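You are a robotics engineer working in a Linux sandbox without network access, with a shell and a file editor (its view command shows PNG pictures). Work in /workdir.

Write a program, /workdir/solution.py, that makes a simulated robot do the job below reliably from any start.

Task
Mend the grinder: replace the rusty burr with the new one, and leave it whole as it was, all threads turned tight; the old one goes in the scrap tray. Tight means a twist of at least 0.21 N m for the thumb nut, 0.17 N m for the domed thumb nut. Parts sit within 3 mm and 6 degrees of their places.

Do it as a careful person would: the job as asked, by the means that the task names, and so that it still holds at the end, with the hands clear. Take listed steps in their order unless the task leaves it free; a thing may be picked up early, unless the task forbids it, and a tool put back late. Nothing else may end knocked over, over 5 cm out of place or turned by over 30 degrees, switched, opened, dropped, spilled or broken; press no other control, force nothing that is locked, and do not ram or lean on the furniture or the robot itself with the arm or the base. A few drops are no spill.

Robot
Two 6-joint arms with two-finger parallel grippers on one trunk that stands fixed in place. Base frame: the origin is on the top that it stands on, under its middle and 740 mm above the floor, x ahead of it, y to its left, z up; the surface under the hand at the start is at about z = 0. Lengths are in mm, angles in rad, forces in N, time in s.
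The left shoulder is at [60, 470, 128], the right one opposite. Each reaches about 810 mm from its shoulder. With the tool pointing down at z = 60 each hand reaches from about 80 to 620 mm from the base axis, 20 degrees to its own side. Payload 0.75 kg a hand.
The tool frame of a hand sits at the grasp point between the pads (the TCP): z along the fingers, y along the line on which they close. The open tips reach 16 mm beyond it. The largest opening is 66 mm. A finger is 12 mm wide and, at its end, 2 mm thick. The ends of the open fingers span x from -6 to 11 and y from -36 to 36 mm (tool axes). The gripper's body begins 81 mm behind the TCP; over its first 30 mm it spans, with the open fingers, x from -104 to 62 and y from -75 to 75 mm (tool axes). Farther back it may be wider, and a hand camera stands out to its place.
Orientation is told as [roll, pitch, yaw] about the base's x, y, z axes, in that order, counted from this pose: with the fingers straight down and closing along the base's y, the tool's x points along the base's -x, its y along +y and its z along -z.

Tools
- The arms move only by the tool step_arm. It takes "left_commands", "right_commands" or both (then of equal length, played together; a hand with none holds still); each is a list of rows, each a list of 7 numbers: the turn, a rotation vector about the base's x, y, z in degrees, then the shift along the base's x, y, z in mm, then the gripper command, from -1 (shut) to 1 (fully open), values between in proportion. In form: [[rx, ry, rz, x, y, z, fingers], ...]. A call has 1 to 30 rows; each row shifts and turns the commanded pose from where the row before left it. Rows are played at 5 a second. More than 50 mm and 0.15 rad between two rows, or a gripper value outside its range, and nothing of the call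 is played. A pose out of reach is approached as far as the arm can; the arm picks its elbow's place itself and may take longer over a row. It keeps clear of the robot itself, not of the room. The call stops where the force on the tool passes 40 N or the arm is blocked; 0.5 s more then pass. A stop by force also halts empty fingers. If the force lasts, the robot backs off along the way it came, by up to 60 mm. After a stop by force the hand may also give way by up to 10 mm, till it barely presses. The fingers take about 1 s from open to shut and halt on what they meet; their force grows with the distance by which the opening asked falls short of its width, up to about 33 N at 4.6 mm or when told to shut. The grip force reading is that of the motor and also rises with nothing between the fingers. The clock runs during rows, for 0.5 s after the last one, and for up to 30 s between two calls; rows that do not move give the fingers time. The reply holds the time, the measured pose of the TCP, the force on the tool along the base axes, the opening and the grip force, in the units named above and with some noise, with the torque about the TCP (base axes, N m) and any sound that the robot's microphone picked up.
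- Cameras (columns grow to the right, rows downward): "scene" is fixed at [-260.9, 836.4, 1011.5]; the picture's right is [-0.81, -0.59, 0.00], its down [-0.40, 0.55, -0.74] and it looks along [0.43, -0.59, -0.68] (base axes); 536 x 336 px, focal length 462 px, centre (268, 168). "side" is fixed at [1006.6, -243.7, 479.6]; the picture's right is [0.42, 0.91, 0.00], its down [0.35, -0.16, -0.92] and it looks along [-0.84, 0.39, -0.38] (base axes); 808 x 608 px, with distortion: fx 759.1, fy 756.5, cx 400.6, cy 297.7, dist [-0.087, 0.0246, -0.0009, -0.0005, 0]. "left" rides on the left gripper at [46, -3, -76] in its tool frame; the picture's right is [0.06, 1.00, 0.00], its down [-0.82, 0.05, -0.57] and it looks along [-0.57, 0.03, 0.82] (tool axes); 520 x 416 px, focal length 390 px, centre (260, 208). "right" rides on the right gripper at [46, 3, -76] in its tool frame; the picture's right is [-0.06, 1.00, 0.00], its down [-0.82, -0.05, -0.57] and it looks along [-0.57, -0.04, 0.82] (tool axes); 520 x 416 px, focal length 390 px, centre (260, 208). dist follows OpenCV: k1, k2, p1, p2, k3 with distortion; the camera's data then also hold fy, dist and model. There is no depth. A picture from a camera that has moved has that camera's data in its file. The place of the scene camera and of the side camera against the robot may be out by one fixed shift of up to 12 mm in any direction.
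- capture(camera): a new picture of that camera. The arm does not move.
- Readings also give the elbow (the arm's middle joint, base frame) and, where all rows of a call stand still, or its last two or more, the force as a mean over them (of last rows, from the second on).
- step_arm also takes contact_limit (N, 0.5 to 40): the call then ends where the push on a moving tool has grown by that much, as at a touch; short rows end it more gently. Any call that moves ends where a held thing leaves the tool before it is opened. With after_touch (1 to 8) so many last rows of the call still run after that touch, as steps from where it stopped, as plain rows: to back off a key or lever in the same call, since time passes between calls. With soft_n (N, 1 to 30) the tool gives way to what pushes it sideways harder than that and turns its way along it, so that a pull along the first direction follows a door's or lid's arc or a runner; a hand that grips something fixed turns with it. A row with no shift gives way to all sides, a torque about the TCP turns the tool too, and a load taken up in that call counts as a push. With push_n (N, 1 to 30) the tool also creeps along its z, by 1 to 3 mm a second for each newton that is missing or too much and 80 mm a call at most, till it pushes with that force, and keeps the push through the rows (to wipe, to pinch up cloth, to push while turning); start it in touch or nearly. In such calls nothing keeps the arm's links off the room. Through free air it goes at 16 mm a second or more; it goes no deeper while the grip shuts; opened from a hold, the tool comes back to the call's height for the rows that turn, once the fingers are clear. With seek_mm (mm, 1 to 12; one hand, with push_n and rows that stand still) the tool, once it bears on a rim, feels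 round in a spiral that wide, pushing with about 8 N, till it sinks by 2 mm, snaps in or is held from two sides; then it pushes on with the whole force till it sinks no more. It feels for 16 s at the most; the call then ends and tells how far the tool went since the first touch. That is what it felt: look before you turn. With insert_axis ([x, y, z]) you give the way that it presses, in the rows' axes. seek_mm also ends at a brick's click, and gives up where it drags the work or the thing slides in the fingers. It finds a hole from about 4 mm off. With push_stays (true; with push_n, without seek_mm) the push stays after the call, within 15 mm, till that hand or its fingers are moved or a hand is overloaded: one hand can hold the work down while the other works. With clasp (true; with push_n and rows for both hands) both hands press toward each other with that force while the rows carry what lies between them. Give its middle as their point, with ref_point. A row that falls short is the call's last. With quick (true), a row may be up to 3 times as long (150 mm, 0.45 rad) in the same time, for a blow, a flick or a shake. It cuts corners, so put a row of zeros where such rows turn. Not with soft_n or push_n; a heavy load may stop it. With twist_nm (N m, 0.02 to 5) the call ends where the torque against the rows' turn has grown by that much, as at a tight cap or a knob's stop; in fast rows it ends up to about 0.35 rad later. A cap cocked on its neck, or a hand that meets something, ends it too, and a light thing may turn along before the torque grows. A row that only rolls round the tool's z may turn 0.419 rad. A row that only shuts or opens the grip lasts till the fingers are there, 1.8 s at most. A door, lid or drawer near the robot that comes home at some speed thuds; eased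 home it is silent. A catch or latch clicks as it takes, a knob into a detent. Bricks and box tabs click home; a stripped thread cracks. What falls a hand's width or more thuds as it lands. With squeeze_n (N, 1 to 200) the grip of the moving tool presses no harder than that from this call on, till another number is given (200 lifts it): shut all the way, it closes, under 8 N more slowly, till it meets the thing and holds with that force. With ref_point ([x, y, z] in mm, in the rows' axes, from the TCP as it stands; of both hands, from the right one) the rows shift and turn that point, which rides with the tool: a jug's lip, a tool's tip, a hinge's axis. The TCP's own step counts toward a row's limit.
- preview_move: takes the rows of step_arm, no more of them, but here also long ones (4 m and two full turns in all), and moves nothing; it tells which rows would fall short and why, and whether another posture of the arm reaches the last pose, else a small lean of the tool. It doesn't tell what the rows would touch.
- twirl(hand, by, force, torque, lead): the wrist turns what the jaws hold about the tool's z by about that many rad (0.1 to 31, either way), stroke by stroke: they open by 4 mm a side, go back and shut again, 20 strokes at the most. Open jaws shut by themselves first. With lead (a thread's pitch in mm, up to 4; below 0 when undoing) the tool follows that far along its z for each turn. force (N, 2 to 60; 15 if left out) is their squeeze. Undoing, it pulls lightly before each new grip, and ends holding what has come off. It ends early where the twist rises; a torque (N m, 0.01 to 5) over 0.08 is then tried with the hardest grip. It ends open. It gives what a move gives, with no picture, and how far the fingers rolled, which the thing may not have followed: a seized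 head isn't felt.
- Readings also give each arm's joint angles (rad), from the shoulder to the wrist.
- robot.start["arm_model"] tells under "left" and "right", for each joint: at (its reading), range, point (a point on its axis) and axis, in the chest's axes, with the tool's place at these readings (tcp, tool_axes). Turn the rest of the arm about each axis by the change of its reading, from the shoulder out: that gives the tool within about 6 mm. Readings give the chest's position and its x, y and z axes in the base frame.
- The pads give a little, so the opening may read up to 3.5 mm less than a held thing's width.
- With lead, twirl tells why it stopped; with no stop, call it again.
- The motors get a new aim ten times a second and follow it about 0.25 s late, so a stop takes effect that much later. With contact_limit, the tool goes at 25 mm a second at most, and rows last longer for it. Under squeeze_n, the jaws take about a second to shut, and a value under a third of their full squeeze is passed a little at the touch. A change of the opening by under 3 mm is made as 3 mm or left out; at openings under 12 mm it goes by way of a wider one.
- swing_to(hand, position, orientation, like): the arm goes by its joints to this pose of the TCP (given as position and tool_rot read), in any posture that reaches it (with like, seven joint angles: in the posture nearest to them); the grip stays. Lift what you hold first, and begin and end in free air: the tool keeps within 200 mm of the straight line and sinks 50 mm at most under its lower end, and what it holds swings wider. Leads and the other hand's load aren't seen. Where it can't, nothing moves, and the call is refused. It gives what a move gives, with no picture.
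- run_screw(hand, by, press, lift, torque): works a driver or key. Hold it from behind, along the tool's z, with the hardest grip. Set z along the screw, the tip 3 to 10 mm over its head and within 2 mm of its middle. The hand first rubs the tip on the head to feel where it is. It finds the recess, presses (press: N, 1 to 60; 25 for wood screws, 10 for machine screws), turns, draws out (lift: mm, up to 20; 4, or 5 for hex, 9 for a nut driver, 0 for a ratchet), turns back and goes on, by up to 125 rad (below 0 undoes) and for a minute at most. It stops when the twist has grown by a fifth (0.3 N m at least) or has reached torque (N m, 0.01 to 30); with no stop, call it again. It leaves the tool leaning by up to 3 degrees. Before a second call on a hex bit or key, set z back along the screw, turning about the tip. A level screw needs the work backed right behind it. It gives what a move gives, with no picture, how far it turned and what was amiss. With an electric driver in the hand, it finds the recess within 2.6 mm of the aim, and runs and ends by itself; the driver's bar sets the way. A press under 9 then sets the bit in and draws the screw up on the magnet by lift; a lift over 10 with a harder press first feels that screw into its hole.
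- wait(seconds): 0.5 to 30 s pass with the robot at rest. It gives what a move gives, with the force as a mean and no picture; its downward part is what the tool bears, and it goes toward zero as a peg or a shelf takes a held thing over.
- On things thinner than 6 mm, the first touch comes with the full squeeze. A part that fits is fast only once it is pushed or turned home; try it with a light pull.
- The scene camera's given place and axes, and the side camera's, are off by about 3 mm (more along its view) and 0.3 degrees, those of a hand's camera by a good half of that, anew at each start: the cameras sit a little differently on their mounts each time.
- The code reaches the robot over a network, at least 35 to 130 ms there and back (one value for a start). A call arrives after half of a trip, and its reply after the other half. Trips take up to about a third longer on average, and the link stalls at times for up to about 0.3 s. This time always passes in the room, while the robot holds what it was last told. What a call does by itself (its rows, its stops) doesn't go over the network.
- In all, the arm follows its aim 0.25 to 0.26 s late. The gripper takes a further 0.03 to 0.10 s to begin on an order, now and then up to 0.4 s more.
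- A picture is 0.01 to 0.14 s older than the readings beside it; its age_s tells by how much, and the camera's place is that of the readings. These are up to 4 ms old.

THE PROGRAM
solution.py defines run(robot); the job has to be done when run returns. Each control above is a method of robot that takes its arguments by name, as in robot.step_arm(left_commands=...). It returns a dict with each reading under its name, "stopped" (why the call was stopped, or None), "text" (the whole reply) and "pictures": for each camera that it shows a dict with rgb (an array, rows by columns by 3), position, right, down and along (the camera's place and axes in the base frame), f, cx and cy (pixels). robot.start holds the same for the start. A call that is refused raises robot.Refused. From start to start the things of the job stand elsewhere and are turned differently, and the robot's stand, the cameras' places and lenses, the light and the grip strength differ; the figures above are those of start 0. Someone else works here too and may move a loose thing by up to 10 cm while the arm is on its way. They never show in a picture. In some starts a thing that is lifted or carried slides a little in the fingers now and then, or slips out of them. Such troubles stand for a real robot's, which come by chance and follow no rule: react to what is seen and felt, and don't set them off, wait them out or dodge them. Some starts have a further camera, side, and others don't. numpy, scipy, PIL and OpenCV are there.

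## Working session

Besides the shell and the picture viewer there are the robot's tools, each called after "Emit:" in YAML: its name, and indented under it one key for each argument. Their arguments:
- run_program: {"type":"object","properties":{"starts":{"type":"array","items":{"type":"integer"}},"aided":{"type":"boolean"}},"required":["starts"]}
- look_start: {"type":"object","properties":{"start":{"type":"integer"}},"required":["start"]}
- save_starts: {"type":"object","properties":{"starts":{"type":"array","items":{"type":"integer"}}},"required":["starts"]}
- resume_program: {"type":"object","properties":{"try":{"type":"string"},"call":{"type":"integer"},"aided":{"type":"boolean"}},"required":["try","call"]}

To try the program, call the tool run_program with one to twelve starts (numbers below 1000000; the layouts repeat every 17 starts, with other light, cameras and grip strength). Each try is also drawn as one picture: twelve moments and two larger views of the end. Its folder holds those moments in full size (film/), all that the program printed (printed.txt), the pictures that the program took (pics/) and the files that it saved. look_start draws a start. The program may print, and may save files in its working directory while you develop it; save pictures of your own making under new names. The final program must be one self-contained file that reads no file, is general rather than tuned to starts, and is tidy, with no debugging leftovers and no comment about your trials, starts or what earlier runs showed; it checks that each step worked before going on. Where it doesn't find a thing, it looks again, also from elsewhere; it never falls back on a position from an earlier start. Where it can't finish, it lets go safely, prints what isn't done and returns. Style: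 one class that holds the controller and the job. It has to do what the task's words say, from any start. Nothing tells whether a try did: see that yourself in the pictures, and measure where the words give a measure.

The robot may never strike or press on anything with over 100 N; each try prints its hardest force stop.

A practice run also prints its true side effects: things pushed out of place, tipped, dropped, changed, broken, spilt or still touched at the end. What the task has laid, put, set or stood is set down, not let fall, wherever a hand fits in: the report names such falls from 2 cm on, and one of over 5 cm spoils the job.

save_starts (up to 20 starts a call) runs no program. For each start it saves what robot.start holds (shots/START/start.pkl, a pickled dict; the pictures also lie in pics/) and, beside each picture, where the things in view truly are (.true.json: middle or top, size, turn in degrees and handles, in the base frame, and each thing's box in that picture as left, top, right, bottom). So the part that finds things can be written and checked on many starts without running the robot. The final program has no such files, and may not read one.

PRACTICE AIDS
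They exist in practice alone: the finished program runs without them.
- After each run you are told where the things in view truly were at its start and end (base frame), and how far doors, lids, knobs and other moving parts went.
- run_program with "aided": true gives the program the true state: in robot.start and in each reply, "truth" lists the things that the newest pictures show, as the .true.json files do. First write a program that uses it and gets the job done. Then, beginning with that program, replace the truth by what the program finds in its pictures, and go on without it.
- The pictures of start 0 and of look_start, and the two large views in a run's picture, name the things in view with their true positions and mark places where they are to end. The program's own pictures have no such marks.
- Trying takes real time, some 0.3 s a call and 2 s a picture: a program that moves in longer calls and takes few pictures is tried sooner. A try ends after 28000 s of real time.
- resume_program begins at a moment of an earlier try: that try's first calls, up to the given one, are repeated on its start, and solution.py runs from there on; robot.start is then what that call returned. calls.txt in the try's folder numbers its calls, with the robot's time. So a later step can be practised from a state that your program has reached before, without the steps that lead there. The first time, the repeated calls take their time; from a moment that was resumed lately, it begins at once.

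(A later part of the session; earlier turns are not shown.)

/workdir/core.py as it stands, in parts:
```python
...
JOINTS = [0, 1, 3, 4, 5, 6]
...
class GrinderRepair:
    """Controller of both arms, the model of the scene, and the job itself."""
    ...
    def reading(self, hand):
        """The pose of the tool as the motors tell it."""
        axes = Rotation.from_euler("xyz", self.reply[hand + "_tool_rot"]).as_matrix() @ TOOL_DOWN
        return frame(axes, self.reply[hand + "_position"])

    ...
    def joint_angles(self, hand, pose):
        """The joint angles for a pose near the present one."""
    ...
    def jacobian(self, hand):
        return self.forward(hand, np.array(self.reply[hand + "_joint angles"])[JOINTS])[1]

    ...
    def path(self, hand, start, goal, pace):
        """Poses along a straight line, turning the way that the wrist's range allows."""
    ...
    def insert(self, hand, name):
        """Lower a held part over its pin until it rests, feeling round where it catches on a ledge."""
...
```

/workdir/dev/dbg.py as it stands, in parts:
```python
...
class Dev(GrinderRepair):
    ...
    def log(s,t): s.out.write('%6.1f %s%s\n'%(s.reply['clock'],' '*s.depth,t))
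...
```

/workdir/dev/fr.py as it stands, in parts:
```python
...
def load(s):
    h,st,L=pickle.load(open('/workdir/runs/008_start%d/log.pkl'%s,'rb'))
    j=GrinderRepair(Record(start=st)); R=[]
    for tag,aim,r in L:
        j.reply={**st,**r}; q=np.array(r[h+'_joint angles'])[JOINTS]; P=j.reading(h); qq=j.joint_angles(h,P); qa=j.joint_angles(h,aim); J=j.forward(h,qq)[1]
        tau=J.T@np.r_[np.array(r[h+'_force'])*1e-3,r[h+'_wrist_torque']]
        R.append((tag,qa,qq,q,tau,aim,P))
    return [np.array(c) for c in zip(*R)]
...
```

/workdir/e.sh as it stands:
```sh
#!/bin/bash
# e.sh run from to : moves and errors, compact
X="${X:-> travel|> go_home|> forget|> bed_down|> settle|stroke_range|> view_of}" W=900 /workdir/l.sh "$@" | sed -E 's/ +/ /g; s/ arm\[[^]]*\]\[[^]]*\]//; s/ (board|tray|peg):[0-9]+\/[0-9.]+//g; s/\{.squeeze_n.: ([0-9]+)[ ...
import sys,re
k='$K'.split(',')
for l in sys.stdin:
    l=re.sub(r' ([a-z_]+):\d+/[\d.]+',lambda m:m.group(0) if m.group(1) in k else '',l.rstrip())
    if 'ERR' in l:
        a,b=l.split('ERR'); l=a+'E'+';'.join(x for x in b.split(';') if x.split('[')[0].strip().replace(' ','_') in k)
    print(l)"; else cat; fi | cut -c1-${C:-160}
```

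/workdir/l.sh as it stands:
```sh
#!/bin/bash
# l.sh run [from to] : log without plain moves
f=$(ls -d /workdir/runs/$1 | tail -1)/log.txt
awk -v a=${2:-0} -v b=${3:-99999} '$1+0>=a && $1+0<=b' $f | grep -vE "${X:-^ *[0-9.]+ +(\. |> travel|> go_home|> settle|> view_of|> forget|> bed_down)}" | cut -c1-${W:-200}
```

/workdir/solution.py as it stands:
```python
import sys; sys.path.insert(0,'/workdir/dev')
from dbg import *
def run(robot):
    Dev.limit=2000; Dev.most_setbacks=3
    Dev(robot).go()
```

```bash
cd /workdir && ls runs/008_start0 runs/008_start0/* | head -40; cat old/solution.py | head -120
```

```text
runs/008_start0/calls.txt
runs/008_start0/film.png
runs/008_start0/log.pkl
runs/008_start0/printed.txt
runs/008_start0/solution.py

runs/008_start0:
calls.txt
film
film.png
log.pkl
o
pics
printed.txt
solution.py

runs/008_start0/film:
00_0s.png
01_17s.png
02_30s.png
03_50s.png
04_61s.png
05_77s.png
06_88s.png
07_106s.png
08_118s.png
09_139s.png
10_156s.png
11_183s.png

runs/008_start0/o:

runs/008_start0/pics:
000_left.json
000_left.png
000_right.json
000_right.png
000_scene.json
000_scene.png
000_side.json
import sys; sys.path.insert(0,'/workdir/dev')
from dbg import *
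import time
def run(robot):
    j=Dev(robot); t0=time.time()
    try: go(j,robot)
    except AssertionError as e: print('FAILED',e)
    finally: j.save(); print('wall',time.time()-t0)
def brief(j,h):
    r=j.reply
    return 't=%.0f %s F %s Tz %.2f w %.1f'%(r['clock'],j.where(h)[:3,3].round(1),np.round(r[h+'_force'],0),r[h+'_wrist_torque'][2],r[h+'_grip_width'])
def truth(j,h,n):
    T=[t for t in j.robot.capture(camera=h).get('truth',[]) if t['name']==n]
    T.sort(key=lambda t:np.linalg.norm(t['centre'][:2]-j.where(h)[:2,3]))
    return [(t['centre'],t['yaw'],t['tilt']) for t in T[:1]]
def unscrew(j,h,name,tn,c,z,y0,span,wide,n,crack):
    j.move(h,down(*c[:2],z+45,y0+span/2),opening=wide); j.look(h)
    j.move(h,down(*c[:2],z+22,y0)); j.settle(h,down(*c[:2],z+22,y0),1,3); j.look(h)
    j.settle(h,down(*c[:2],z,y0)); j.ease(h); print(' eased',brief(j,h))
    if crack:
        j.roll(h,span,wide)
        for k in range(2):
            j.roll(h,-0.1,0,squeeze_n=200); print(' crack',brief(j,h))
            for i in range(5): j.roll(h,-0.07); print(' crack',brief(j,h))
            j.roll(h,-1); print(' crack',brief(j,h),truth(j,h,tn)); j.roll(h,1.45,wide)
        j.roll(h,-span,wide)
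    for i in range(n):
        j.roll(h,span,0,squeeze_n=200 if i==0 else 15); print(' turned',i,brief(j,h))
        if i==n-1: break
        j.roll(h,-span,wide)
        j.things[name].pose[2,3]+=span/6.28; z+=span/6.28
        m=gap(j.where(h),down(*c[:2],z,y0))
        if abs(m[2])>2.5 or np.hypot(*m[:2])>1.3: j.settle(h,down(*c[:2],z+.5,y0),.6,1.5); j.ease(h)
    print(truth(j,h,tn))
    j.play(h,[],rest=1,squeeze_n=7); j.hand_over(name,h,spread(.5,2,1,1))
    r=j.glide(h,shifted(j.where(h),22*UP),3); print(' lifted',brief(j,h))
    assert not r and j.width(h)>20,'not free'
    j.play(h,[],rest=1,squeeze_n=18); j.look(h); print(truth(j,h,tn))
def park(j,h,name,tn,xy,yaw,wide,top):
    p=j.where(h); z=12+p[2,3]-j.where(name)[2,3]
    assert not j.move(h,down(*p[:2,3],top,yaw_of(p)),down(*xy,top,yaw),down(*xy,z+25,yaw),pace=35); j.look(h); print(truth(j,h,tn),'z',z)
    j.glide(h,down(*xy,z+7,yaw))
    for k in range(8):
        z0=j.height(h); j.glide(h,down(*xy,z0-3,yaw)); print('   down',brief(j,h))
        if j.reply[h+'_force'][2]>12 and z0-j.height(h)<1.5: break
    j.hand_over(name,None,spread(1,1,0,2)); j.things[name].pose=upright(*j.where(name)[:2,3],12,yaw_of(j.where(name)))
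    j.ease(h); j.play(h,[],opening=wide,rest=1); print('   open',brief(j,h)); j.look(h); j.glide(h,down(*xy,z+45,yaw),10); j.look(h); print(tn,truth(j,h,tn))
    for dy,zz,dx in ((1.3,z+38,0),(-1.3,z+80,20)):
        j.move(h,down(xy[0]+dx,xy[1],zz,yaw+dy),opening=66); j.look(h)
    j.move(h,down(*xy,225,yaw))
def grab(j,h,name,tn,c,z,yaw,wide,up):
    j.move(h,down(*c[:2],225,yaw+.5),opening=66); j.look(h)
    j.move(h,down(*c[:2],200,yaw),opening=wide); j.settle(h,down(*c[:2],200,yaw),1,4); j.look(h)
    if z<170: j.settle(h,down(*c[:2],z+25,yaw),.8,3); j.look(h)
    j.settle(h,down(*c[:2],z,yaw)); j.ease(h); j.look(h); print(tn,truth(j,h,tn))
    j.play(h,[],opening=0,rest=1,squeeze_n=15); print(' shut',brief(j,h)); j.hand_over(name,h,spread(.5,1,1,1))
    z0=z; k=0; P=j.where(h)
    while j.height(h)<z0+up:
        r=j.glide(h,frame(P[:3,:3],(*P[:2,3],j.height(h)+(4 if k<3 else 12))),4); print('   up',brief(j,h)); k+=1
        assert not r and k<20
        if k%3==0:
            v=j.look(h); print(truth(j,h,tn)); assert v.support['body'].count<10 or v.support['body'].share>0.4,'stuck'
def go(j,robot):
    tr=j.from_truth(); which={340:5,370:13,354:7,343:2,347:6,263:11}[int(tr['spice grinder body']['centre'][0])]
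    for h in HANDS: j.find_fingers(h)
    j.move('right',down(300,-330,300,0))
    h='left'; B=j.where('body'); c=B[:3,3]; az=j.azimuth(h,c); by=yaw_of(B); b=j.where('board')[:3,3]
    if which==13:
        j.move(h,down(500,400,200,0)); print(j.robot.preview_move(left_commands=[[0,0,0,4,0,0,1]]*30)['text'][:600]); print(j.arms[h].aim[:3,3])
        print(j.move(h,down(650,400,200,0),down(500,400,200,0))); print(j.reply['text'][:200],j.reply.keys())
        return
    j.move(h,down(*(c[:2]-30*heading(az)[:2]),260,az)); j.look(h,50)
    j.move(h,down(*c[:2],230,az+0.8)); j.look(h)
    j.move(h,down(*c[:2],230,az-0.8)); j.look(h)
    Y=b[1]+355; X=b[0]
    S={5:[(X-85,Y),(X+70,Y),(X-30,Y),(X+10,Y-60),(X+20,Y-115)],7:[(X-85,Y),(X+70,Y),(X-30,Y),(X-85,Y-70),(X+40,Y-80)],11:[(X-60,Y),(X+70,Y),(X,Y),(X+80,Y-70),(X+40,Y-140)],2:[(X-85,Y),(X+90,Y),(X-30,Y),(X-100,Y-70),(X+60,Y-75)]}[which]
    unscrew(j,h,'domed nut','domed thumb nut',c,185.5,az-2.75,5.5,34,7,which==11)
    park(j,h,'domed nut','domed thumb nut',S[0],-0.4,40,230)
    grab(j,h,'crank','grinder crank',c,173,by+np.pi/2,40,25)
    park(j,h,'crank','grinder crank',S[1],0,40,230)
    for n,xy in (('first nut',S[2]),('second nut',S[3])):
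        p=j.where(n)[:3,3]; j.move(h,down(*p[:2],205,by)); j.look(h)
        unscrew(j,h,n,'thumb nut',p,138,by-np.pi/4,np.pi/2,37,25,which==11 and n=='first nut')
        park(j,h,n,'thumb nut',xy,-.4,40,205)
    grab(j,h,'hopper','grinder hopper',c,153,az,66,70)
    park(j,h,'hopper','grinder hopper',S[4],az-by,66,228)
    grab(j,h,'ring','grinding ring',c,115,az,66,90)
    park(j,h,'ring','grinding ring',(X+70,c[1]+125) if which==11 else (X-100,c[1]-40),-1.57,66,215)
    grab(j,h,'rusty burr','rusty burr',c,117,az,50,90)
    j.move(h,down(*(c[:2]-50*heading(az)[:2]),215,az)); j.look(h)
    j.move(h,down(*c[:2],215,az+1)); j.look(h)
    park(j,h,'rusty burr','rusty burr',(X+70,c[1]+50) if which==11 else (X-100,c[1]-105),-1.57,50,215)
    for dx,dy,z,yw in ((0,0,225,az),(0,0,200,az+1),(0,0,195,az-1),(-50,30,190,az),(-30,60,170,by),(0,0,195,az+2.2)):
        j.move(h,down(c[0]+dx,c[1]+dy,220,yw),down(c[0]+dx,c[1]+dy,z,yw)); j.look(h)
```

```bash
cd /workdir && for r in 005_start13 007_start2 007_start5; do echo == $r; grep -c twirl runs/$r/calls.txt; grep -n -iE "twirl" runs/$r/solution.py | cut -c1-220; grep -iE "twirl|rolled|stroke" runs/$r/printed.txt | cut -c1-330 | head -20; done
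```

```text
== 005_start13
5
22:        r=j.reply=robot.twirl(hand=h,by=-6.28,force=25,lead=-1.5); print(r['text'].split('clock')[0], [l for l in r['text'].split('\n') if not l.startswith(('left_','right_','chest'))], brief(r,h)); j.forget_aim(h)
 ['clock: 94.1', 'fingers rolled: -6.283', 'strokes: 5'] {'position': [371.9, 167.8, 187.5], 'tool_rot': [0.021, -0.009, 0.063], 'force': [1.2, -1.7, 1.0], 'wrist_torque': [0.14, 0.22, 0.0], 'grip_width': 37.8, 'gripper_force': 0.0}
 ['clock: 165.5', 'fingers rolled: -6.283', 'strokes: 8'] {'position': [371.0, 167.6, 188.4], 'tool_rot': [0.001, -0.026, 1.335], 'force': [-2.9, 2.3, -2.5], 'wrist_torque': [-0.22, -0.22, 0.01], 'grip_width': 37.0, 'gripper_force': 0.0}
 ['clock: 250.6', 'fingers rolled: -4.852', 'strokes: 5'] {'position': [371.1, 168.6, 190.0], 'tool_rot': [0.002, -0.03, 1.576], 'force': [-0.6, -0.2, 0.3], 'wrist_torque': [-0.12, -0.09, 0.03], 'grip_width': 66.0, 'gripper_force': 0.1}
 ['clock: 284.8', 'fingers rolled: -6.283', 'strokes: 3'] {'position': [370.9, 167.0, 191.5], 'tool_rot': [0.005, -0.028, 1.557], 'force': [-2.4, 2.8, -2.6], 'wrist_torque': [-0.23, -0.18, 0.01], 'grip_width': 37.8, 'gripper_force': 0.1}
 ['clock: 323.9', 'fingers rolled: -6.283', 'strokes: 3'] {'position': [371.3, 169.5, 191.6], 'tool_rot': [0.01, -0.031, 1.513], 'force': [-2.5, 0.9, -0.4], 'wrist_torque': [-0.16, -0.14, -0.02], 'grip_width': 38.0, 'gripper_force': 0.0}
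== 007_start2
1
84:def twirl(j,h,**k):
85:    r=j.reply=j.robot.twirl(hand=h,**k); print('twirl',k,[l for l in r['text'].split('\n') if not l.startswith(('left_','right_','chest'))],brief(j,h)); j.forget_aim(h); return r
104:            r=twirl(j,h,by=-31,lead=-1,force=15); print(truth(j,h,'thumb nut'))
112:            r=twirl(j,h,by=-31,lead=-1,force=15); print(truth(j,h,'domed thumb nut'))
twirl {'by': -31, 'lead': -1, 'force': 15} ['clock: 107.3', 'fingers rolled: -2.374', 'strokes: 4', 'stopped: the grip shut on nothing'] t=107 tcp [387.4 154.2 158.4] F [-2.  1. -1.] Tz 0.000 w 0.0 gf 13.1 roll 3.056
== 007_start5
2
84:def twirl(j,h,**k):
85:    r=j.reply=j.robot.twirl(hand=h,**k); print('twirl',k,[l for l in r['text'].split('\n') if not l.startswith(('left_','right_','chest'))],brief(j,h)); j.forget_aim(h); return r
104:            r=twirl(j,h,by=-31,lead=-1,force=15); print(truth(j,h,'thumb nut'))
112:            r=twirl(j,h,by=-31,lead=-1,force=15); print(truth(j,h,'domed thumb nut'))
twirl {'by': -31, 'lead': -1, 'force': 15} ['clock: 159.6', 'fingers rolled: -4.974', 'strokes: 6'] t=160 tcp [339.3  93.7 188.8] F [ 3. -5.  2.] Tz 0.010 w 58.2 gf 0.0 roll 3.058
twirl {'by': -31, 'lead': -1, 'force': 15} ['clock: 190.4', 'fingers rolled: -0.052', 'strokes: 3', 'stopped: the arm has no room for the strokes'] t=190 tcp [338.7  95.  187.6] F [-5.  5. -0.] Tz -0.040 w 24.3 gf 12.5 roll 3.061
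```

```bash
cd /workdir && cat runs/008_start0/solution.py | head -80; K=body,second_nut C=130 ./e.sh 011_start5 275 470 | head -190
```

```text
import sys; sys.path.insert(0,'/workdir/dev')
from dbg import *
def run(robot):
    j=Dev(robot); L=[]; rng=np.random.default_rng(1)
    tr={t['name']:t for t in robot.start['truth']}; which={340:5,370:13,354:7,343:2,303:0,397:1}[int(tr['spice grinder body']['centre'][0])]
    h,P={5:('left',(300,380,140)),13:('left',(230,20,200)),7:('left',(230,-40,140)),2:('right',(300,-100,200)),0:('right',(330,-190,60)),1:('left',(230,0,200))}[which]
    o='left' if h=='right' else 'right'
    j.move(o,down(300,-380 if o=='right' else 400,300,0))
    az=j.azimuth(h,P); A=j.arms[h]
    def log(tag): L.append((tag,A.aim.copy(),{k:v for k,v in j.reply.items() if k.startswith(h) or k=='clock'}))
    j.move(h,down(*P[:2],280,az),down(*P,az)); log('start')
    base=A.aim.copy(); q0=j.joint_angles(h,base); F0=j.forward(h,q0)[0]
    def aimq(d): return nudged(base,gap(F0,j.forward(h,q0+d)[0]))
    amp=DEAD_BAND*np.array([3,2.2,2.5,3,3,3])
    tri=lambda x: 2*abs((x+.25)%1-.5)*2-1
    for k in range(72):
        j.play(h,[aimq(amp*-tri(k/36))],rest=0); log('stair')
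        if k in(9,27):
            for w in range(3): j.reply=robot.wait(seconds=3); log('wait')
        if k in(45,63):
            a=A.aim
            j.play(h,[a@upright(0,0,0,.4*s) for s in (1,2,3,4,3,2,1,0)]); log('roll')
            j.play(h,[],opening=20,rest=1); j.play(h,[],opening=66,rest=1); log('grip')
    for k in range(60):
        j.play(h,[aimq(amp*rng.uniform(-1,1,6))],rest=k%3); log('rand%d'%(k%3))
    for k in range(10):
        d=rng.normal(size=3)*25; j.move(h,shifted(base,d),base,pace=(5,15,30)[k%3]); log('far')
    pickle.dump((h,robot.start,L),open('log.pkl','wb'))
 275.7 . l1 [395.0 278.6 79.2] y-31 l3 F[-0.1 0.9 -5.7] T-0.02 w35.4
 275.7 ==== step 3 call 156 wall 430 cpu 28: take off the second nut
 275.7 > unscrew(second nut)
 275.7 > approach(left, second nut, _, 25)
 281.1 . l23 [337.9 30.7 189.2] y-144 l0 F[-0.3 -0.5 3.4] T0.03 w35.4
 281.1 #44 l body:61/0.90 second_nut:99/0.86 E body[3.3 0.8 -0.0] y0.2; second nut[2.8 1.2 0.4] t0/0
 282.7 . l4 [336.3 28.9 165.8] y-146 l1 F[3.8 -7.5 4.7] T-0.04 w35.4
 282.7 #45 l body:59/0.92 second_nut:113/0.79 E body[3.2 0.5 -0.0] y0.1; second nut[2.7 0.9 0.4] t0/0
 284.1 . l3 [336.0 28.5 148.0] y-145 l1 F[10.6 -17.9 4.9] T-0.04 w35.4
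 285.1 . l2 [337.7 30.0 150.8] y-145 l1 F[-1.3 2.6 -6.2] T0.03 w35.4
 286.1 . l2 [338.3 28.1 154.7] y-145 l0 F[-1.1 3.1 -5.0] T0.02 w35.4
 286.1 #46 l body:57/0.91 second_nut:123/0.81 E body[3.2 0.4 -0.0] y-0.0; second nut[2.6 0.8 0.4] t0/0
 287.8 . l4 [337.9 28.6 140.1] y-145 l1 F[8.8 -17.8 2.7] T0.01 w35.4
 287.8 #47 l body:57/0.89 second_nut:137/0.72 E body[3.2 0.1 -0.0] y-0.0; second nut[2.6 0.6 0.4] t0/0
 288.8 . l1 [338.4 28.6 140.7] y-145 l1 F[1.4 -1.9 0.3] T0.04 w35.4
 289.8 . l1 [338.2 29.0 140.7] y-145 l0 F[1.0 -1.5 1.8] T0.03 w26.7 sq200
 291.6 . l6 [338.1 29.0 140.7] y-53 l1 F[3.1 -4.9 3.2] T-0.02 w26.7
 293.6 . l6 [337.8 29.0 140.9] y-144 l1 F[-2.3 3.8 -2.7] T0.01 w36.9
 294.6 . l1 [337.9 28.8 141.0] y-145 l1 F[1.0 -1.4 0.0] T0.04 w26.7 sq200
 296.4 . l6 [338.1 28.7 141.2] y-52 l1 F[1.7 -3.9 1.1] T-0.04 w26.7
 298.4 . l6 [338.0 28.5 141.5] y-144 l1 F[3.1 -4.4 0.8] T0.01 w36.6
 299.4 . l2 [337.4 29.6 139.6] y-146 l0 F[-8.8 15.8 -5.4] T0.03 w36.6
 300.4 . l2 [338.1 27.9 138.8] y-146 l0 F[-8.7 15.7 -5.8] T-0.04 w36.6
 301.4 . l2 [338.5 28.6 138.9] y-145 l0 F[1.8 -2.6 -3.5] T-0.06 w36.6
 302.4 . l2 [338.5 27.6 139.1] y-145 l0 F[8.9 -15.3 2.3] T-0.02 w36.6
 303.4 . l2 [336.9 27.8 139.3] y-145 l0 F[6.1 -9.5 -1.6] T-0.02 w36.6
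 304.4 . l2 [336.0 29.4 139.6] y-146 l0 F[-7.5 14.6 -4.5] T-0.02 w36.6
 305.2 . l1 [335.9 29.2 139.8] y-146 l0 F[1.3 -1.5 -0.9] T0.00 w36.6
 306.6 . l1 [336.8 28.1 139.9] y-146 l0 F[0.5 0.0 0.2] T-0.03 w26.4 sq18
 308.9 . l6 [338.2 28.5 140.2] y-53 l1 F[8.5 -12.5 3.6] T-0.03 w25.8
 310.9 . l6 [336.6 29.0 140.1] y-145 l0 F[3.9 -7.0 1.0] T0.02 w36.9
 312.3 . l1 [336.5 28.5 141.2] y-145 l0 F[2.4 -3.3 0.3] T-0.02 w25.2 sq18
 314.2 . l6 [336.3 28.5 141.3] y-53 l0 F[1.6 -3.2 -0.1] T-0.08 w25.2
 316.2 . l6 [336.4 28.3 141.0] y-144 l0 F[6.4 -9.4 3.3] T0.03 w37.2
 317.2 . l2 [336.5 28.8 140.1] y-146 l0 F[-10.1 15.6 -4.8] T0.03 w37.2
 318.2 . l2 [337.5 28.0 140.1] y-146 l0 F[1.2 -2.8 4.3] T-0.03 w37.2
 319.2 . l1 [336.9 29.1 140.2] y-146 l0 F[-1.3 2.6 -1.5] T0.03 w37.2
 320.4 . l1 [336.6 28.7 140.3] y-146 l0 F[-5.3 10.1 0.2] T0.04 w25.5 sq18
 322.2 . l6 [336.0 28.6 140.4] y-54 l0 F[5.9 -11.8 8.8] T-0.01 w25.5
 324.1 . l5 [336.0 28.6 142.7] y-144 l0 F[-0.3 0.9 0.1] T0.02 w37.5
 325.1 . l2 [337.7 26.6 141.7] y-145 l1 F[2.4 -4.3 3.6] T0.06 w37.5
 326.1 . l2 [338.7 28.3 140.1] y-145 l0 F[-0.4 0.9 2.9] T0.03 w37.5
 327.1 . l2 [338.6 28.5 139.7] y-145 l0 F[0.8 -0.5 2.2] T-0.02 w37.5
 328.1 . l2 [336.7 29.8 136.7] y-145 l1 F[-5.8 10.8 -3.2] T-0.01 w37.5
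 329.1 . l2 [337.1 28.9 136.9] y-146 l1 F[0.6 0.0 -4.2] T0.05 w37.5
 330.2 . l2 [338.7 27.5 140.8] y-145 l0 F[-0.8 0.8 -4.4] T0.00 w37.5
 331.0 . l1 [338.5 28.1 139.5] y-145 l0 F[1.9 -2.6 -0.8] T0.01 w37.5
 332.6 . l1 [338.2 29.7 139.6] y-145 l0 F[-0.9 2.8 0.5] T0.03 w25.2 sq18
 334.4 . l6 [335.4 29.9 139.6] y-53 l0 F[1.5 -5.4 8.4] T-0.02 w25.2
 336.4 . l6 [337.6 28.1 140.2] y-144 l0 F[1.7 -5.1 2.0] T0.03 w37.2
 336.4 #48 l body:59/0.86 second_nut:139/0.80 E body[3.7 0.8 -0.0] y-0.4; second nut[3.7 0.3 0.2] t0/0
 337.6 . l2 [337.0 29.1 140.1] y-146 l0 F[-0.4 1.2 2.0] T0.02 w37.2
 338.6 . l2 [336.4 29.0 138.3] y-146 l1 F[-8.2 17.4 -4.5] T-0.03 w37.2
 339.6 . l2 [336.6 27.8 138.5] y-145 l0 F[3.7 -5.4 -1.9] T-0.02 w37.2
 340.6 . l2 [336.8 27.8 139.9] y-145 l0 F[9.8 -19.3 2.9] T0.03 w37.2
 341.4 . l1 [337.0 27.4 139.5] y-145 l1 F[6.9 -11.8 3.7] T-0.02 w37.2
 342.8 . l1 [336.0 28.0 139.5] y-145 l0 F[1.1 -3.8 1.8] T0.04 w25.5 sq18
 345.1 . l6 [337.5 27.6 139.8] y-53 l1 F[1.3 -0.6 -0.6] T-0.03 w25.2
 347.2 . l6 [337.0 28.3 139.8] y-144 l0 F[-0.1 0.5 -1.1] T0.04 w37.2
 348.6 . l1 [336.8 28.5 139.9] y-145 l0 F[-3.2 4.7 -0.2] T0.04 w25.5 sq18
 350.4 . l6 [337.2 28.3 140.1] y-53 l0 F[0.5 -1.9 1.0] T-0.03 w25.5
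 352.4 . l6 [336.4 28.7 140.4] y-144 l0 F[1.4 -1.8 0.5] T-0.01 w37.5
 353.8 . l1 [336.1 28.1 140.3] y-145 l0 F[7.7 -12.5 9.0] T0.04 w25.8 sq18
 355.7 . l6 [337.6 27.9 140.3] y-53 l1 F[-0.7 3.5 0.1] T-0.03 w25.5
 357.8 . l6 [336.7 28.7 141.1] y-144 l0 F[-4.8 9.5 -4.3] T-0.01 w37.5
 359.2 . l1 [336.7 28.4 141.5] y-145 l0 F[-7.0 12.7 -3.2] T0.03 w25.5 sq18
 361.1 . l6 [337.3 28.5 141.6] y-53 l0 F[6.1 -9.1 8.4] T-0.05 w25.5
 363.1 . l6 [336.9 28.3 141.8] y-144 l0 F[4.3 -7.1 1.4] T0.03 w37.5
 364.5 . l1 [337.0 28.8 141.7] y-145 l0 F[-1.1 4.7 -0.8] T0.02 w25.5 sq18
 366.3 . l6 [337.1 28.7 141.8] y-53 l1 F[7.4 -11.3 9.5] T-0.04 w25.5
 368.3 . l6 [336.4 29.0 142.9] y-144 l0 F[-3.6 7.2 -2.6] T0.05 w37.5
 369.7 . l1 [336.9 28.8 143.1] y-145 l1 F[2.7 -3.3 2.9] T0.04 w25.8 sq18
 371.6 . l6 [336.9 28.7 143.2] y-52 l1 F[3.8 -5.9 8.7] T-0.02 w25.5
 373.6 . l6 [336.3 29.0 143.3] y-144 l0 F[-3.2 4.3 -1.7] T0.01 w37.5
 373.6 #49 l body:57/0.90 second_nut:139/0.74 E body[3.7 0.8 -0.0] y-0.5; second nut[3.5 0.3 -0.4] t0/0
 374.9 . l2 [335.9 27.4 140.8] y-146 l0 F[-9.2 14.2 -2.5] T0.00 w37.5
 375.9 . l2 [336.0 28.1 142.7] y-146 l0 F[-0.5 1.8 -0.3] T0.00 w37.5
 376.9 . l2 [336.9 28.2 140.8] y-145 l0 F[5.1 -8.5 4.0] T-0.01 w37.5
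 377.7 . l1 [336.3 28.2 142.0] y-145 l0 F[-8.4 11.3 -4.7] T0.04 w37.5
 379.1 . l1 [337.0 28.7 142.0] y-145 l0 F[2.8 -5.4 3.6] T0.02 w25.8 sq18
 380.9 . l6 [336.9 28.6 142.2] y-53 l0 F[0.2 -1.8 2.6] T-0.07 w25.5
 382.9 . l6 [337.2 27.4 142.3] y-144 l0 F[1.1 -1.6 -0.2] T0.01 w37.5
 384.3 . l1 [336.9 28.5 142.2] y-145 l0 F[2.9 -3.9 4.5] T0.01 w25.5 sq18
 386.1 . l6 [336.6 28.4 142.3] y-53 l0 F[1.7 -4.1 3.1] T-0.05 w25.5
 388.1 . l6 [336.7 28.3 141.6] y-144 l0 F[0.1 -2.5 -0.3] T0.02 w37.5
 389.5 . l1 [336.5 28.3 142.2] y-145 l0 F[-4.8 8.7 0.2] T-0.03 w25.8 sq18
 391.3 . l6 [336.8 28.3 142.3] y-53 l0 F[2.7 -4.3 4.9] T-0.07 w25.5
 393.3 . l6 [336.6 28.5 141.6] y-144 l0 F[-4.6 9.1 -5.3] T-0.01 w37.2
 394.7 . l1 [336.9 28.4 142.3] y-145 l0 F[-5.2 8.4 -0.7] T0.01 w25.5 sq18
 396.5 . l6 [336.8 28.4 142.3] y-53 l0 F[3.7 -5.9 5.2] T-0.04 w25.5
 398.5 . l6 [337.1 28.1 142.1] y-144 l0 F[3.1 -4.5 2.4] T0.03 w37.5
 399.9 . l1 [337.3 28.7 142.1] y-144 l0 F[-5.5 10.8 -0.4] T0.00 w25.5 sq18
 401.7 . l6 [336.6 28.7 142.2] y-53 l0 F[2.5 -7.0 5.5] T-0.03 w25.5
 403.7 . l6 [337.0 27.6 142.0] y-144 l0 F[1.8 -3.8 0.9] T0.02 w37.5
 405.1 . l1 [336.9 28.5 142.2] y-145 l0 F[-6.0 10.0 -1.9] T-0.03 w25.5 sq18
 406.9 . l6 [336.7 28.4 142.3] y-52 l0 F[1.3 -1.4 1.4] T-0.03 w25.5
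 408.9 . l6 [336.7 28.0 142.3] y-144 l0 F[2.5 -4.3 2.0] T0.03 w37.5
 408.9 #50 l body:56/0.92 second_nut:141/0.77 E body[3.5 0.5 -0.0] y-0.6; second nut[3.3 1.0 0.1] t0/0
 410.5 . l1 [336.5 28.4 142.2] y-145 l0 F[-5.5 9.3 0.0] T-0.01 w25.8 sq18
 412.3 . l6 [336.7 28.3 142.3] y-53 l1 F[4.9 -8.0 5.4] T-0.03 w25.5
 414.3 . l6 [336.0 29.5 143.4] y-144 l0 F[-8.0 12.4 -4.8] T0.02 w37.5
 415.3 . l2 [336.3 28.8 142.1] y-146 l0 F[-9.0 15.5 -5.2] T-0.02 w37.5
 416.3 . l2 [336.3 27.4 143.0] y-146 l0 F[-3.7 6.5 -5.5] T0.00 w37.5
 417.1 . l1 [336.1 26.7 143.2] y-146 l0 F[5.5 -10.4 2.8] T0.04 w37.5
 418.5 . l1 [336.1 27.8 143.3] y-146 l0 F[1.9 -1.6 0.9] T0.02 w25.8 sq18
 420.3 . l6 [337.0 27.8 143.5] y-54 l0 F[8.8 -14.2 8.0] T-0.01 w25.5
 422.3 . l6 [336.0 29.0 143.9] y-144 l0 F[-5.5 12.1 -5.0] T0.00 w37.2
 423.7 . l1 [336.1 28.0 144.2] y-145 l0 F[-8.9 14.9 -5.4] T-0.02 w25.5 sq18
 425.5 . l6 [336.8 27.5 144.5] y-53 l0 F[-0.4 0.4 0.6] T-0.09 w25.5
 427.5 . l6 [336.1 27.9 144.4] y-144 l0 F[-4.4 7.8 -3.0] T-0.03 w37.5
 428.7 . l1 [335.7 27.7 144.5] y-145 l0 F[-1.0 1.9 -0.2] T0.00 w25.5 sq18
 430.5 . l6 [337.0 27.5 144.5] y-53 l0 F[3.6 -5.9 3.3] T-0.04 w25.5
 432.5 . l6 [335.8 28.4 145.5] y-144 l0 F[0.0 1.0 -0.5] T0.00 w37.5
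 433.9 . l1 [335.5 27.6 145.5] y-145 l0 F[-0.5 0.9 -0.4] T0.05 w25.8 sq18
 435.8 . l6 [336.8 27.5 145.7] y-53 l1 F[8.7 -12.1 8.4] T-0.06 w25.5
 437.8 . l6 [336.0 28.7 146.4] y-144 l0 F[-6.6 13.1 -6.0] T0.02 w37.2
 438.8 . l2 [336.0 26.7 143.2] y-146 l0 F[-4.5 8.6 -2.0] T0.02 w37.2
 439.8 . l2 [336.1 27.4 142.8] y-146 l0 F[-8.9 15.1 -5.1] T-0.03 w37.2
 440.6 . l1 [336.2 28.4 143.4] y-146 l0 F[-3.7 7.3 -3.3] T0.00 w37.2
 442.0 . l1 [336.5 28.4 143.5] y-146 l0 F[1.3 -0.1 0.6] T0.03 w25.8 sq18
 443.8 . l6 [336.5 28.0 143.7] y-54 l0 F[5.7 -11.4 8.6] T-0.01 w25.5
 444.6 . l1 [336.6 27.9 143.6] y-53 l0 F[7.9 -12.6 8.3] T-0.02 w25.5 sq7
 446.8 . l8 [335.7 28.3 158.9] y-53 l0 F[-9.7 15.7 -6.3] T0.04 w25.5
 447.6 . l1 [336.1 28.5 159.0] y-53 l0 F[-2.7 3.3 -0.4] T0.02 w25.2 sq200
 447.6 < unscrew = left
 447.6 > set_down(left, second nut, _)
 447.6 #51 l body:46/0.79 second_nut:89/0.79 E body[4.1 0.8 -0.0] y-0.3; second nut[4.6 0.1 -2.4] t3/0
 452.4 . l19 [225.4 181.8 73.8] y-107 l3 F[1.4 -2.2 3.4] T0.01 w25.2
 452.4 #52 l body:21/0.83 second_nut:88/0.82 E body[4.1 0.8 -0.0] y-0.3; second nut[2.8 -0.7 -4.7] t0/4
 454.2 . l5 [227.3 182.5 44.8] y-107 l4 F[0.7 -2.4 4.1] T0.08 w25.2
 454.2 > sink(left, _, -8)
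 455.6 . l4 [228.4 182.7 42.4] y-108 l4 F[-2.1 3.4 2.2] T0.11 w25.2
 457.0 . l4 [230.1 180.9 41.0] y-108 l3 F[-1.8 0.7 2.7] T-0.03 w25.2
 458.6 . l5 [229.1 182.3 38.1] y-108 l4 F[-1.2 3.8 0.7] T-0.10 w25.2
 460.0 . l4 [227.2 183.5 33.9] y-108 l4 F[0.7 -0.2 3.7] T-0.01 w25.2
 461.4 . l4 [227.5 184.0 33.1] y-108 l4 F[-3.6 1.3 13.6] T0.00 w25.2
 461.4 < sink = False
 461.4 > let_go(left, second nut, None)
 462.2 . l1 [227.5 183.9 33.1] y-108 l4 F[-0.9 -0.8 3.8] T0.01 w24.9
 463.2 . l1 [227.6 184.1 33.0] y-108 l4 F[0.3 -2.3 1.7] T0.02 w36.9
 464.6 . l4 [226.9 184.1 42.7] y-107 l4 F[0.9 0.7 -6.5] T-0.06 w36.9
 464.6 #53 l second_nut:127/0.80 E second nut[3.2 0.3 -0.8] t0/0
 466.4 . l5 [227.2 182.0 78.9] y-108 l4 F[-0.6 -0.5 -5.7] T-0.02 w36.9
 466.4 #54 l body:22/0.84 second_nut:100/0.92 E body[4.5 -0.2 -0.0] y-0.5; second nut[3.2 0.7 -0.8] t1/0
 467.4 . l1 [227.5 181.2 80.3] y-108 l4 F[1.7 -4.4 -2.8] T0.00 w36.9
 467.4 ==== step 4 call 292 wall 822 cpu 31: take off the first nut
 467.4 > unscrew(first nut)
 467.4 > approach(left, first nut, _, 25)
```

```bash
cd /workdir && cat > /tmp/a.py <<'E'
import sys; sys.path.insert(0,'/workdir/dev')
from dbg import *
np.set_printoptions(precision=1,suppress=True,linewidth=220)
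h,st,L=pickle.load(open('runs/008_start13/log.pkl','rb'))
j=GrinderRepair(Record(start=st))
q0=None
for tag,aim,r in L[:62]:
    j.reply=dict(st,**r)
    q=np.array(r[h+'_joint angles'])[JOINTS]; qr=j.joint_angles(h,j.reading(h)); qa=j.joint_angles(h,aim)
    if q0 is None: q0=q;qr0=qr;qa0=qa; print(r)
    J=j.jacobian(h); tau=J.T@np.r_[np.array(r[h+'_force'])/1000,r[h+'_wrist_torque']]
    print('%-6s'%tag,'%.1f'%r['clock'],'q',(q-q0)*1e3,'qr',(qr-qr0)*1e3,'aim',(qa-qa0)*1e3,'tau',' '.join('%5.2f'%t for t in tau))
E
python3 /tmp/a.py
```

```text
{'clock': 4.4, 'left_position': [231.2, 18.4, 185.7], 'left_tool_rot': [-0.012, 0.039, -1.206], 'left_force': [8.4, -17.9, 5.0], 'left_wrist_torque': [0.26, 0.18, 0.03], 'left_grip_width': 66.0, 'left_gripper_force': 0.0, 'left_joint angles': [1.203, 0.478, 0.0, 1.031, 0.012, 1.67, -0.003], 'left_elbow': [129.2, 292.1, 367.0], "left joints allow a turn about the tool's z of": [2.967, -2.967]}
start  4.4 q [0. 0. 0. 0. 0. 0.] qr [0. 0. 0. 0. 0. 0.] aim [0. 0. 0. 0. 0. 0.] tau -0.76 -0.96 -4.72 -0.20 -3.59  0.03
stair  5.2 q [ 0.  0.  4.  0. -3.  0.] qr [ 0.1 -1.1  3.4  0.  -4.3  0.1] aim [ 0. -0.  0.  0. -0.  0.] tau -0.20 -0.66 -4.58  0.03 -3.64  0.01
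stair  6.0 q [ 1. -2. 11.  0. -8.  1.] qr [  1.3  -4.6  13.8  -0.  -12.2  -0.9] aim [1.  3.4 1.9 1.3 1.7 1.3] tau -0.31  0.37 -1.64 -0.11 -1.88 -0.02
stair  6.9 q [ 1. -2. 16.  0. -8.  1.] qr [  1.4  -5.5  21.4  -0.  -12.9  -0.8] aim [2.  6.8 3.9 2.7 3.3 2.7] tau -0.02  0.71 -1.54  0.01 -1.85 -0.05
stair  7.7 q [ 1. -3. 16.  2. -3.  1.] qr [ 1.9 -5.8 20.8  2.  -7.  -0. ] aim [ 3.  10.3  5.8  4.   5.   4. ] tau  0.06  1.81  1.97 -0.06  0.57 -0.01
stair  8.5 q [ 3. -3. 16.  4. -3.  1.] qr [ 2.2 -5.7 19.7  4.  -5.9 -0.5] aim [ 4.  13.7  7.8  5.3  6.7  5.3] tau -0.59  0.01 -1.05 -0.32 -1.03 -0.01
stair  9.4 q [ 5. -3. 28.  5. -8.  3.] qr [  4.9  -5.8  30.9   6.1 -12.2   2.3] aim [ 5.  17.1  9.7  6.7  8.3  6.7] tau -0.34  0.06 -1.91 -0.22 -1.74 -0.01
stair  10.2 q [ 8. -3. 28.  5. -3.  5.] qr [ 8.  -5.  29.9  6.3 -6.   5.5] aim [ 6.  20.5 11.7  8.  10.   8. ] tau -0.24  0.29  0.12 -0.09 -0.26 -0.03
stair  11.0 q [10. -3. 30.  5. -3.  6.] qr [ 9.  -5.3 32.8  5.3 -5.6  6.4] aim [ 7.  24.  13.6  9.3 11.7  9.3] tau -0.36 -1.71 -3.54 -0.14 -2.04 -0.04
stair  11.8 q [10. -3. 37. 11. -5.  6.] qr [ 9.8 -5.7 40.1 11.3 -6.6  5.8] aim [ 8.  27.4 15.6 10.7 13.3 10.7] tau -0.70 -1.11 -3.02 -0.17 -2.03  0.04
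stair  12.6 q [10. -3. 37. 11. -5.  6.] qr [11.  -6.8 42.3  9.4 -8.6  6.8] aim [ 9.  30.8 17.5 12.  15.  12. ] tau -0.37 -1.59 -2.92 -0.12 -1.67 -0.04
wait   16.1 q [12. -3. 41. 11. -5.  6.] qr [11.  -6.5 43.2  9.4 -7.8  6.8] aim [ 9.  30.8 17.5 12.  15.  12. ] tau -0.36 -0.82 -1.85 -0.09 -1.12 -0.02
wait   19.7 q [12. -3. 42. 11. -5.  6.] qr [11.5 -5.7 43.3  9.4 -6.7  7.3] aim [ 9.  30.8 17.5 12.  15.  12. ] tau -0.05 -0.81 -1.66  0.01 -1.01 -0.04
wait   23.3 q [12. -5. 42. 11. -5.  6.] qr [11.8 -6.4 45.8  9.3 -8.5  5.6] aim [ 9.  30.8 17.5 12.  15.  12. ] tau -0.58 -0.45 -1.09 -0.23 -0.69 -0.04
stair  24.1 q [12. -5. 42. 11. -5.  6.] qr [11.8 -6.4 45.5  9.3 -8.1  5.6] aim [ 8.  27.4 15.6 10.7 13.3 10.7] tau  0.34  0.85  1.20  0.14  0.39 -0.02
stair  24.9 q [12. -5. 42. 11. -1.  6.] qr [11.6 -6.5 44.7 11.3 -5.3  5.6] aim [ 7.  24.  13.6  9.3 11.7  9.3] tau  0.27  1.54  1.97  0.01  0.87  0.03
stair  25.7 q [10. -5. 35. 11. -1.  6.] qr [ 9.8 -5.6 36.6 11.3 -3.1  5.9] aim [ 6.  20.5 11.7  8.  10.   8. ] tau  0.28  2.17  3.41  0.13  1.61  0.04
stair  26.5 q [10. -5. 35. 11. -1.  6.] qr [ 9.3 -6.4 36.8 11.3 -4.5  5.3] aim [ 5.  17.1  9.7  6.7  8.3  6.7] tau  0.20  1.90  2.68  0.05  1.22  0.01
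stair  27.3 q [10. -5. 30.  9. -3.  6.] qr [ 9.2 -6.9 33.7  9.2 -6.9  4. ] aim [ 4.  13.7  7.8  5.3  6.7  5.3] tau  0.35  2.68  3.31  0.20  1.35  0.04
stair  28.2 q [ 8. -5. 30.  5. -3.  5.] qr [ 8.6 -7.7 33.6  5.2 -7.9  3.9] aim [ 3.  10.3  5.8  4.   5.   4. ] tau  0.47  2.07  1.81  0.28  0.43  0.03
stair  29.1 q [ 8. -5. 27.  0. -7.  5.] qr [ 7.8 -6.8 28.6  0.2 -8.8  3.7] aim [2.  6.8 3.9 2.7 3.3 2.7] tau  0.11  0.60 -1.13 -0.02 -1.25  0.04
stair  29.9 q [  5.  -5.  27.   2. -10.   1.] qr [  5.1  -7.5  29.6   2.1 -12.1   2.1] aim [1.  3.4 1.9 1.3 1.7 1.3] tau -0.07  0.93 -1.19  0.02 -1.38  0.02
stair  30.7 q [  3.  -7.  25.   2. -10.  -2.] qr [  1.6  -7.7  26.1   3.8 -11.4  -3.2] aim [-0. -0.  0.  0. -0. -0.] tau  0.09  2.33  1.22  0.05 -0.23  0.06
stair  31.4 q [  3. -10.  25.   0. -14.  -2.] qr [  2.  -13.1  27.7  -0.1 -16.6  -3.2] aim [-1.  -3.4 -1.9 -1.3 -1.7 -1.3] tau -0.33  1.02 -1.20 -0.05 -1.47 -0.03
stair  32.2 q [  3. -10.  21.   0. -12.  -2.] qr [  1.9 -13.   22.8  -0.1 -13.8  -3.3] aim [-2.  -6.8 -3.9 -2.7 -3.3 -2.7] tau  0.28  3.08  2.09  0.16 -0.05  0.00
stair  33.0 q [  3. -15.  20.  -2. -12.  -2.] qr [  2.2 -17.6  21.8  -2.1 -15.2  -3.2] aim [ -3.  -10.3  -5.8  -4.   -5.   -4. ] tau -0.06  1.73 -0.08  0.01 -0.86  0.01
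stair  33.8 q [  3. -17.  20.  -3. -15.  -2.] qr [  1.8 -18.   20.1  -3.  -16.   -1.6] aim [ -4.  -13.7  -7.8  -5.3  -6.7  -5.3] tau  0.26  1.97  0.91  0.14 -0.11  0.02
stair  34.6 q [  1. -17.   9.  -5. -15.  -4.] qr [ -0.1 -18.4   9.8  -5.1 -16.4  -5.7] aim [ -5.  -17.1  -9.7  -6.7  -8.3  -6.7] tau  0.40  2.55  2.10  0.23  0.39  0.03
stair  35.4 q [  1. -28.   9.  -7. -19.  -4.] qr [  0.8 -29.5  12.3  -6.9 -23.9  -3.1] aim [ -6.  -20.5 -11.7  -8.  -10.   -8. ] tau  0.40 -0.10 -3.01  0.23 -2.49  0.03
stair  36.2 q [  0. -28.   9.  -7. -21.  -6.] qr [ -0.9 -31.5  12.9  -6.9 -24.4  -4.7] aim [ -7.  -24.  -13.6  -9.3 -11.7  -9.3] tau  0.19  1.89  0.70  0.05 -0.35  0.04
stair  37.0 q [ -2. -33.   7.  -7. -26.  -6.] qr [ -2.3 -34.4   8.9  -6.8 -27.5  -7.1] aim [ -8.  -27.4 -15.6 -10.7 -13.3 -10.7] tau  0.19  0.34 -1.85  0.15 -1.70  0.02
stair  37.8 q [ -4. -35.   7.  -7. -26.  -7.] qr [ -4.4 -36.5  10.4  -6.8 -28.8  -9.2] aim [ -9.  -30.8 -17.5 -12.  -15.  -12. ] tau  0.08  3.00  1.95  0.09 -0.09  0.07
wait   41.4 q [ -4. -38.   6. -12. -26.  -7.] qr [ -4.6 -39.9   7.2 -11.8 -27.3  -8.8] aim [ -9.  -30.8 -17.5 -12.  -15.  -12. ] tau  0.13  1.39 -0.49  0.09 -1.15  0.00
wait   45.0 q [ -4. -40.   4. -12. -26.  -7.] qr [ -4.4 -41.2   5.3 -11.7 -27.1  -9.6] aim [ -9.  -30.8 -17.5 -12.  -15.  -12. ] tau -0.41  1.08 -0.93 -0.12 -1.42  0.01
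wait   48.5 q [ -4. -42.   4. -12. -26.  -7.] qr [ -4.6 -44.    5.9 -11.7 -28.9  -8.8] aim [ -9.  -30.8 -17.5 -12.  -15.  -12. ] tau -0.17  0.87 -0.99 -0.04 -1.38  0.00
stair  49.3 q [ -4. -42.   7. -12. -28.  -7.] qr [ -5.3 -43.6   8.6 -11.7 -30.  -10.5] aim [ -8.  -27.4 -15.6 -10.7 -13.3 -10.7] tau  0.19 -1.62 -4.64  0.06 -3.25 -0.03
stair  50.1 q [ -4. -43.   7. -10. -28.  -7.] qr [ -5.2 -44.8  10.5  -9.7 -30.7 -10.3] aim [ -7.  -24.  -13.6  -9.3 -11.7  -9.3] tau -0.14  1.00  0.52 -0.13 -0.25 -0.01
stair  50.9 q [ -4. -43.  16. -10. -29.  -7.] qr [ -4.3 -43.7  17.3  -9.8 -31.6  -9.4] aim [ -6.  -20.5 -11.7  -8.  -10.   -8. ] tau  0.05 -1.51 -4.24 -0.04 -2.80  0.03
stair  51.7 q [ -4. -43.  18.  -7. -31.  -7.] qr [ -4.6 -44.6  19.7  -6.7 -33.1  -9.5] aim [ -5.  -17.1  -9.7  -6.7  -8.3  -6.7] tau -0.48 -0.75 -2.70 -0.26 -1.93  0.00
stair  52.5 q [ -2. -43.  21.  -7. -29.  -7.] qr [ -3.3 -45.8  24.6  -6.8 -31.8  -8.2] aim [ -4.  -13.7  -7.8  -5.3  -6.7  -5.3] tau -0.20  0.44  0.02 -0.07 -0.44 -0.00
stair  53.3 q [ -2. -43.  21.  -7. -28.  -6.] qr [ -2.7 -46.3  25.4  -6.8 -32.1  -7.6] aim [ -3.  -10.3  -5.8  -4.   -5.   -4. ] tau -0.11  0.05 -0.18 -0.08 -0.40 -0.02
stair  54.1 q [  0. -43.  21.  -5. -24.  -4.] qr [ -0.1 -46.5  26.1  -4.9 -29.5  -5.8] aim [-2.  -6.8 -3.9 -2.7 -3.3 -2.7] tau -0.11  0.05 -0.44 -0.12 -0.62 -0.01
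stair  54.9 q [  1. -43.  21.  -3. -24.  -4.] qr [ -0.2 -45.8  25.3  -2.9 -27.5  -5.7] aim [-1.  -3.4 -1.9 -1.3 -1.7 -1.3] tau -0.60 -1.38 -1.70 -0.29 -0.89 -0.00
stair  55.6 q [  1. -43.  23.   0. -21.  -4.] qr [  0.3 -44.9  24.8   0.1 -21.9  -5. ] aim [-0.  0. -0.  0.  0. -0.] tau  0.28 -0.31  0.70  0.04  0.61  0.01
stair  56.4 q [  1. -43.  25.   2. -12.  -4.] qr [  0.2 -46.3  30.1   2.  -17.7  -4.8] aim [1.  3.4 1.9 1.3 1.7 1.3] tau -0.48 -0.07  1.49 -0.21  1.19 -0.05
stair  57.2 q [  3. -43.  28.   2. -12.  -4.] qr [  1.7 -45.3  31.8   2.  -15.5  -5.3] aim [2.  6.8 3.9 2.7 3.3 2.7] tau  0.02 -2.37 -2.37  0.02 -0.60 -0.06
stair  58.0 q [  3. -36.  28.   2. -10.  -4.] qr [  2.2 -40.1  33.7   2.  -15.5  -4.8] aim [ 3.  10.3  5.8  4.   5.   4. ] tau  0.01 -0.18  1.58  0.03  1.36  0.01
stair  58.8 q [  5. -36.  30.   5. -10.  -2.] qr [  4.6 -37.7  31.2   5.  -13.4  -4.1] aim [ 4.  13.7  7.8  5.3  6.7  5.3] tau -0.50 -2.45 -1.81 -0.23 -0.17  0.01
stair  59.6 q [  5. -29.  30.   7. -10.   3.] qr [  4.3 -31.7  32.6   5.1 -13.9   2.6] aim [ 5.  17.1  9.7  6.7  8.3  6.7] tau  0.08 -0.64  0.43  0.07  0.68 -0.01
stair  60.4 q [  7. -24.  30.   5.  -7.   5.] qr [  6.4 -26.9  32.4   6.1  -9.6   3.8] aim [ 6.  20.5 11.7  8.  10.   8. ] tau -0.43 -0.01  1.18 -0.17  0.86 -0.02
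stair  61.2 q [  7. -22.  30.   5.  -7.   5.] qr [  7.2 -23.3  32.8   5.1  -8.5   3.6] aim [ 7.  24.  13.6  9.3 11.7  9.3] tau -0.10 -0.50  0.55 -0.01  0.59 -0.02
stair  62.0 q [ 10. -21.  34.   5.  -5.   6.] qr [  8.9 -22.1  36.3   5.2  -8.3   5.3] aim [ 8.  27.4 15.6 10.7 13.3 10.7] tau -0.13 -2.14 -2.01 -0.00 -0.56 -0.01
stair  62.8 q [ 10. -14.  34.   7.  -1.   6.] qr [  8.9 -16.6  36.6   7.3  -5.1   5.5] aim [ 9.  30.8 17.5 12.  15.  12. ] tau -0.51 -1.25 -0.47 -0.32  0.16 -0.04
roll   65.0 q [10.  2. 35. 12.  6. -2.] qr [10.2  0.1 37.3 12.7  2.7 -2.4] aim [ 9.  30.8 17.5 12.  15.  12. ] tau -0.10 -1.59 -3.25 -0.02 -1.80 -0.01
grip   68.2 q [12.  2. 37.  9.  4. 12.] qr [10.9 -1.1 41.6  9.7 -0.6  9.8] aim [ 9.  30.8 17.5 12.  15.  12. ] tau  0.02  1.09  1.95  0.01  0.92 -0.03
stair  69.0 q [12.  2. 37. 11.  4. 12.] qr [11.4 -0.6 40.4  9.7  0.  10.4] aim [ 8.  27.4 15.6 10.7 13.3 10.7] tau -0.08  0.06  0.34 -0.10  0.31  0.03
stair  69.8 q [12.  2. 37. 11. -1. 12.] qr [11.1 -1.5 40.6 11.6 -5.3 10.2] aim [ 7.  24.  13.6  9.3 11.7  9.3] tau -0.47 -0.91 -2.73 -0.13 -1.75  0.04
stair  70.6 q [12.  2. 37. 11. -3. 12.] qr [11.1 -0.6 39.1 11.6 -4.7 10.1] aim [ 6.  20.5 11.7  8.  10.   8. ] tau  0.02  0.46 -0.92  0.07 -0.96  0.06
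stair  71.4 q [12.  2. 37.  7. -5. 12.] qr [11.  -0.5 39.3  7.7 -8.1 11.6] aim [ 5.  17.1  9.7  6.7  8.3  6.7] tau  0.44  0.57 -0.29  0.27 -0.49  0.05
stair  72.2 q [  8.   0.  37.   7. -15.  10.] qr [  8.2  -2.2  41.    7.4 -19.    8.6] aim [ 4.  13.7  7.8  5.3  6.7  5.3] tau -0.02 -0.70 -4.55  0.08 -3.49 -0.01
stair  73.0 q [  8.   0.  35.   7. -12.   8.] qr [  6.9  -3.   39.7   7.4 -14.9   7.3] aim [ 3.  10.3  5.8  4.   5.   4. ] tau  0.41  2.59  2.35  0.14  0.43  0.02
stair  73.8 q [  7.  -2.  35.   7. -10.   6.] qr [  5.8  -3.7  37.2   7.3 -12.6   6.3] aim [2.  6.8 3.9 2.7 3.3 2.7] tau  0.35  0.17 -1.73  0.17 -1.51  0.02
```

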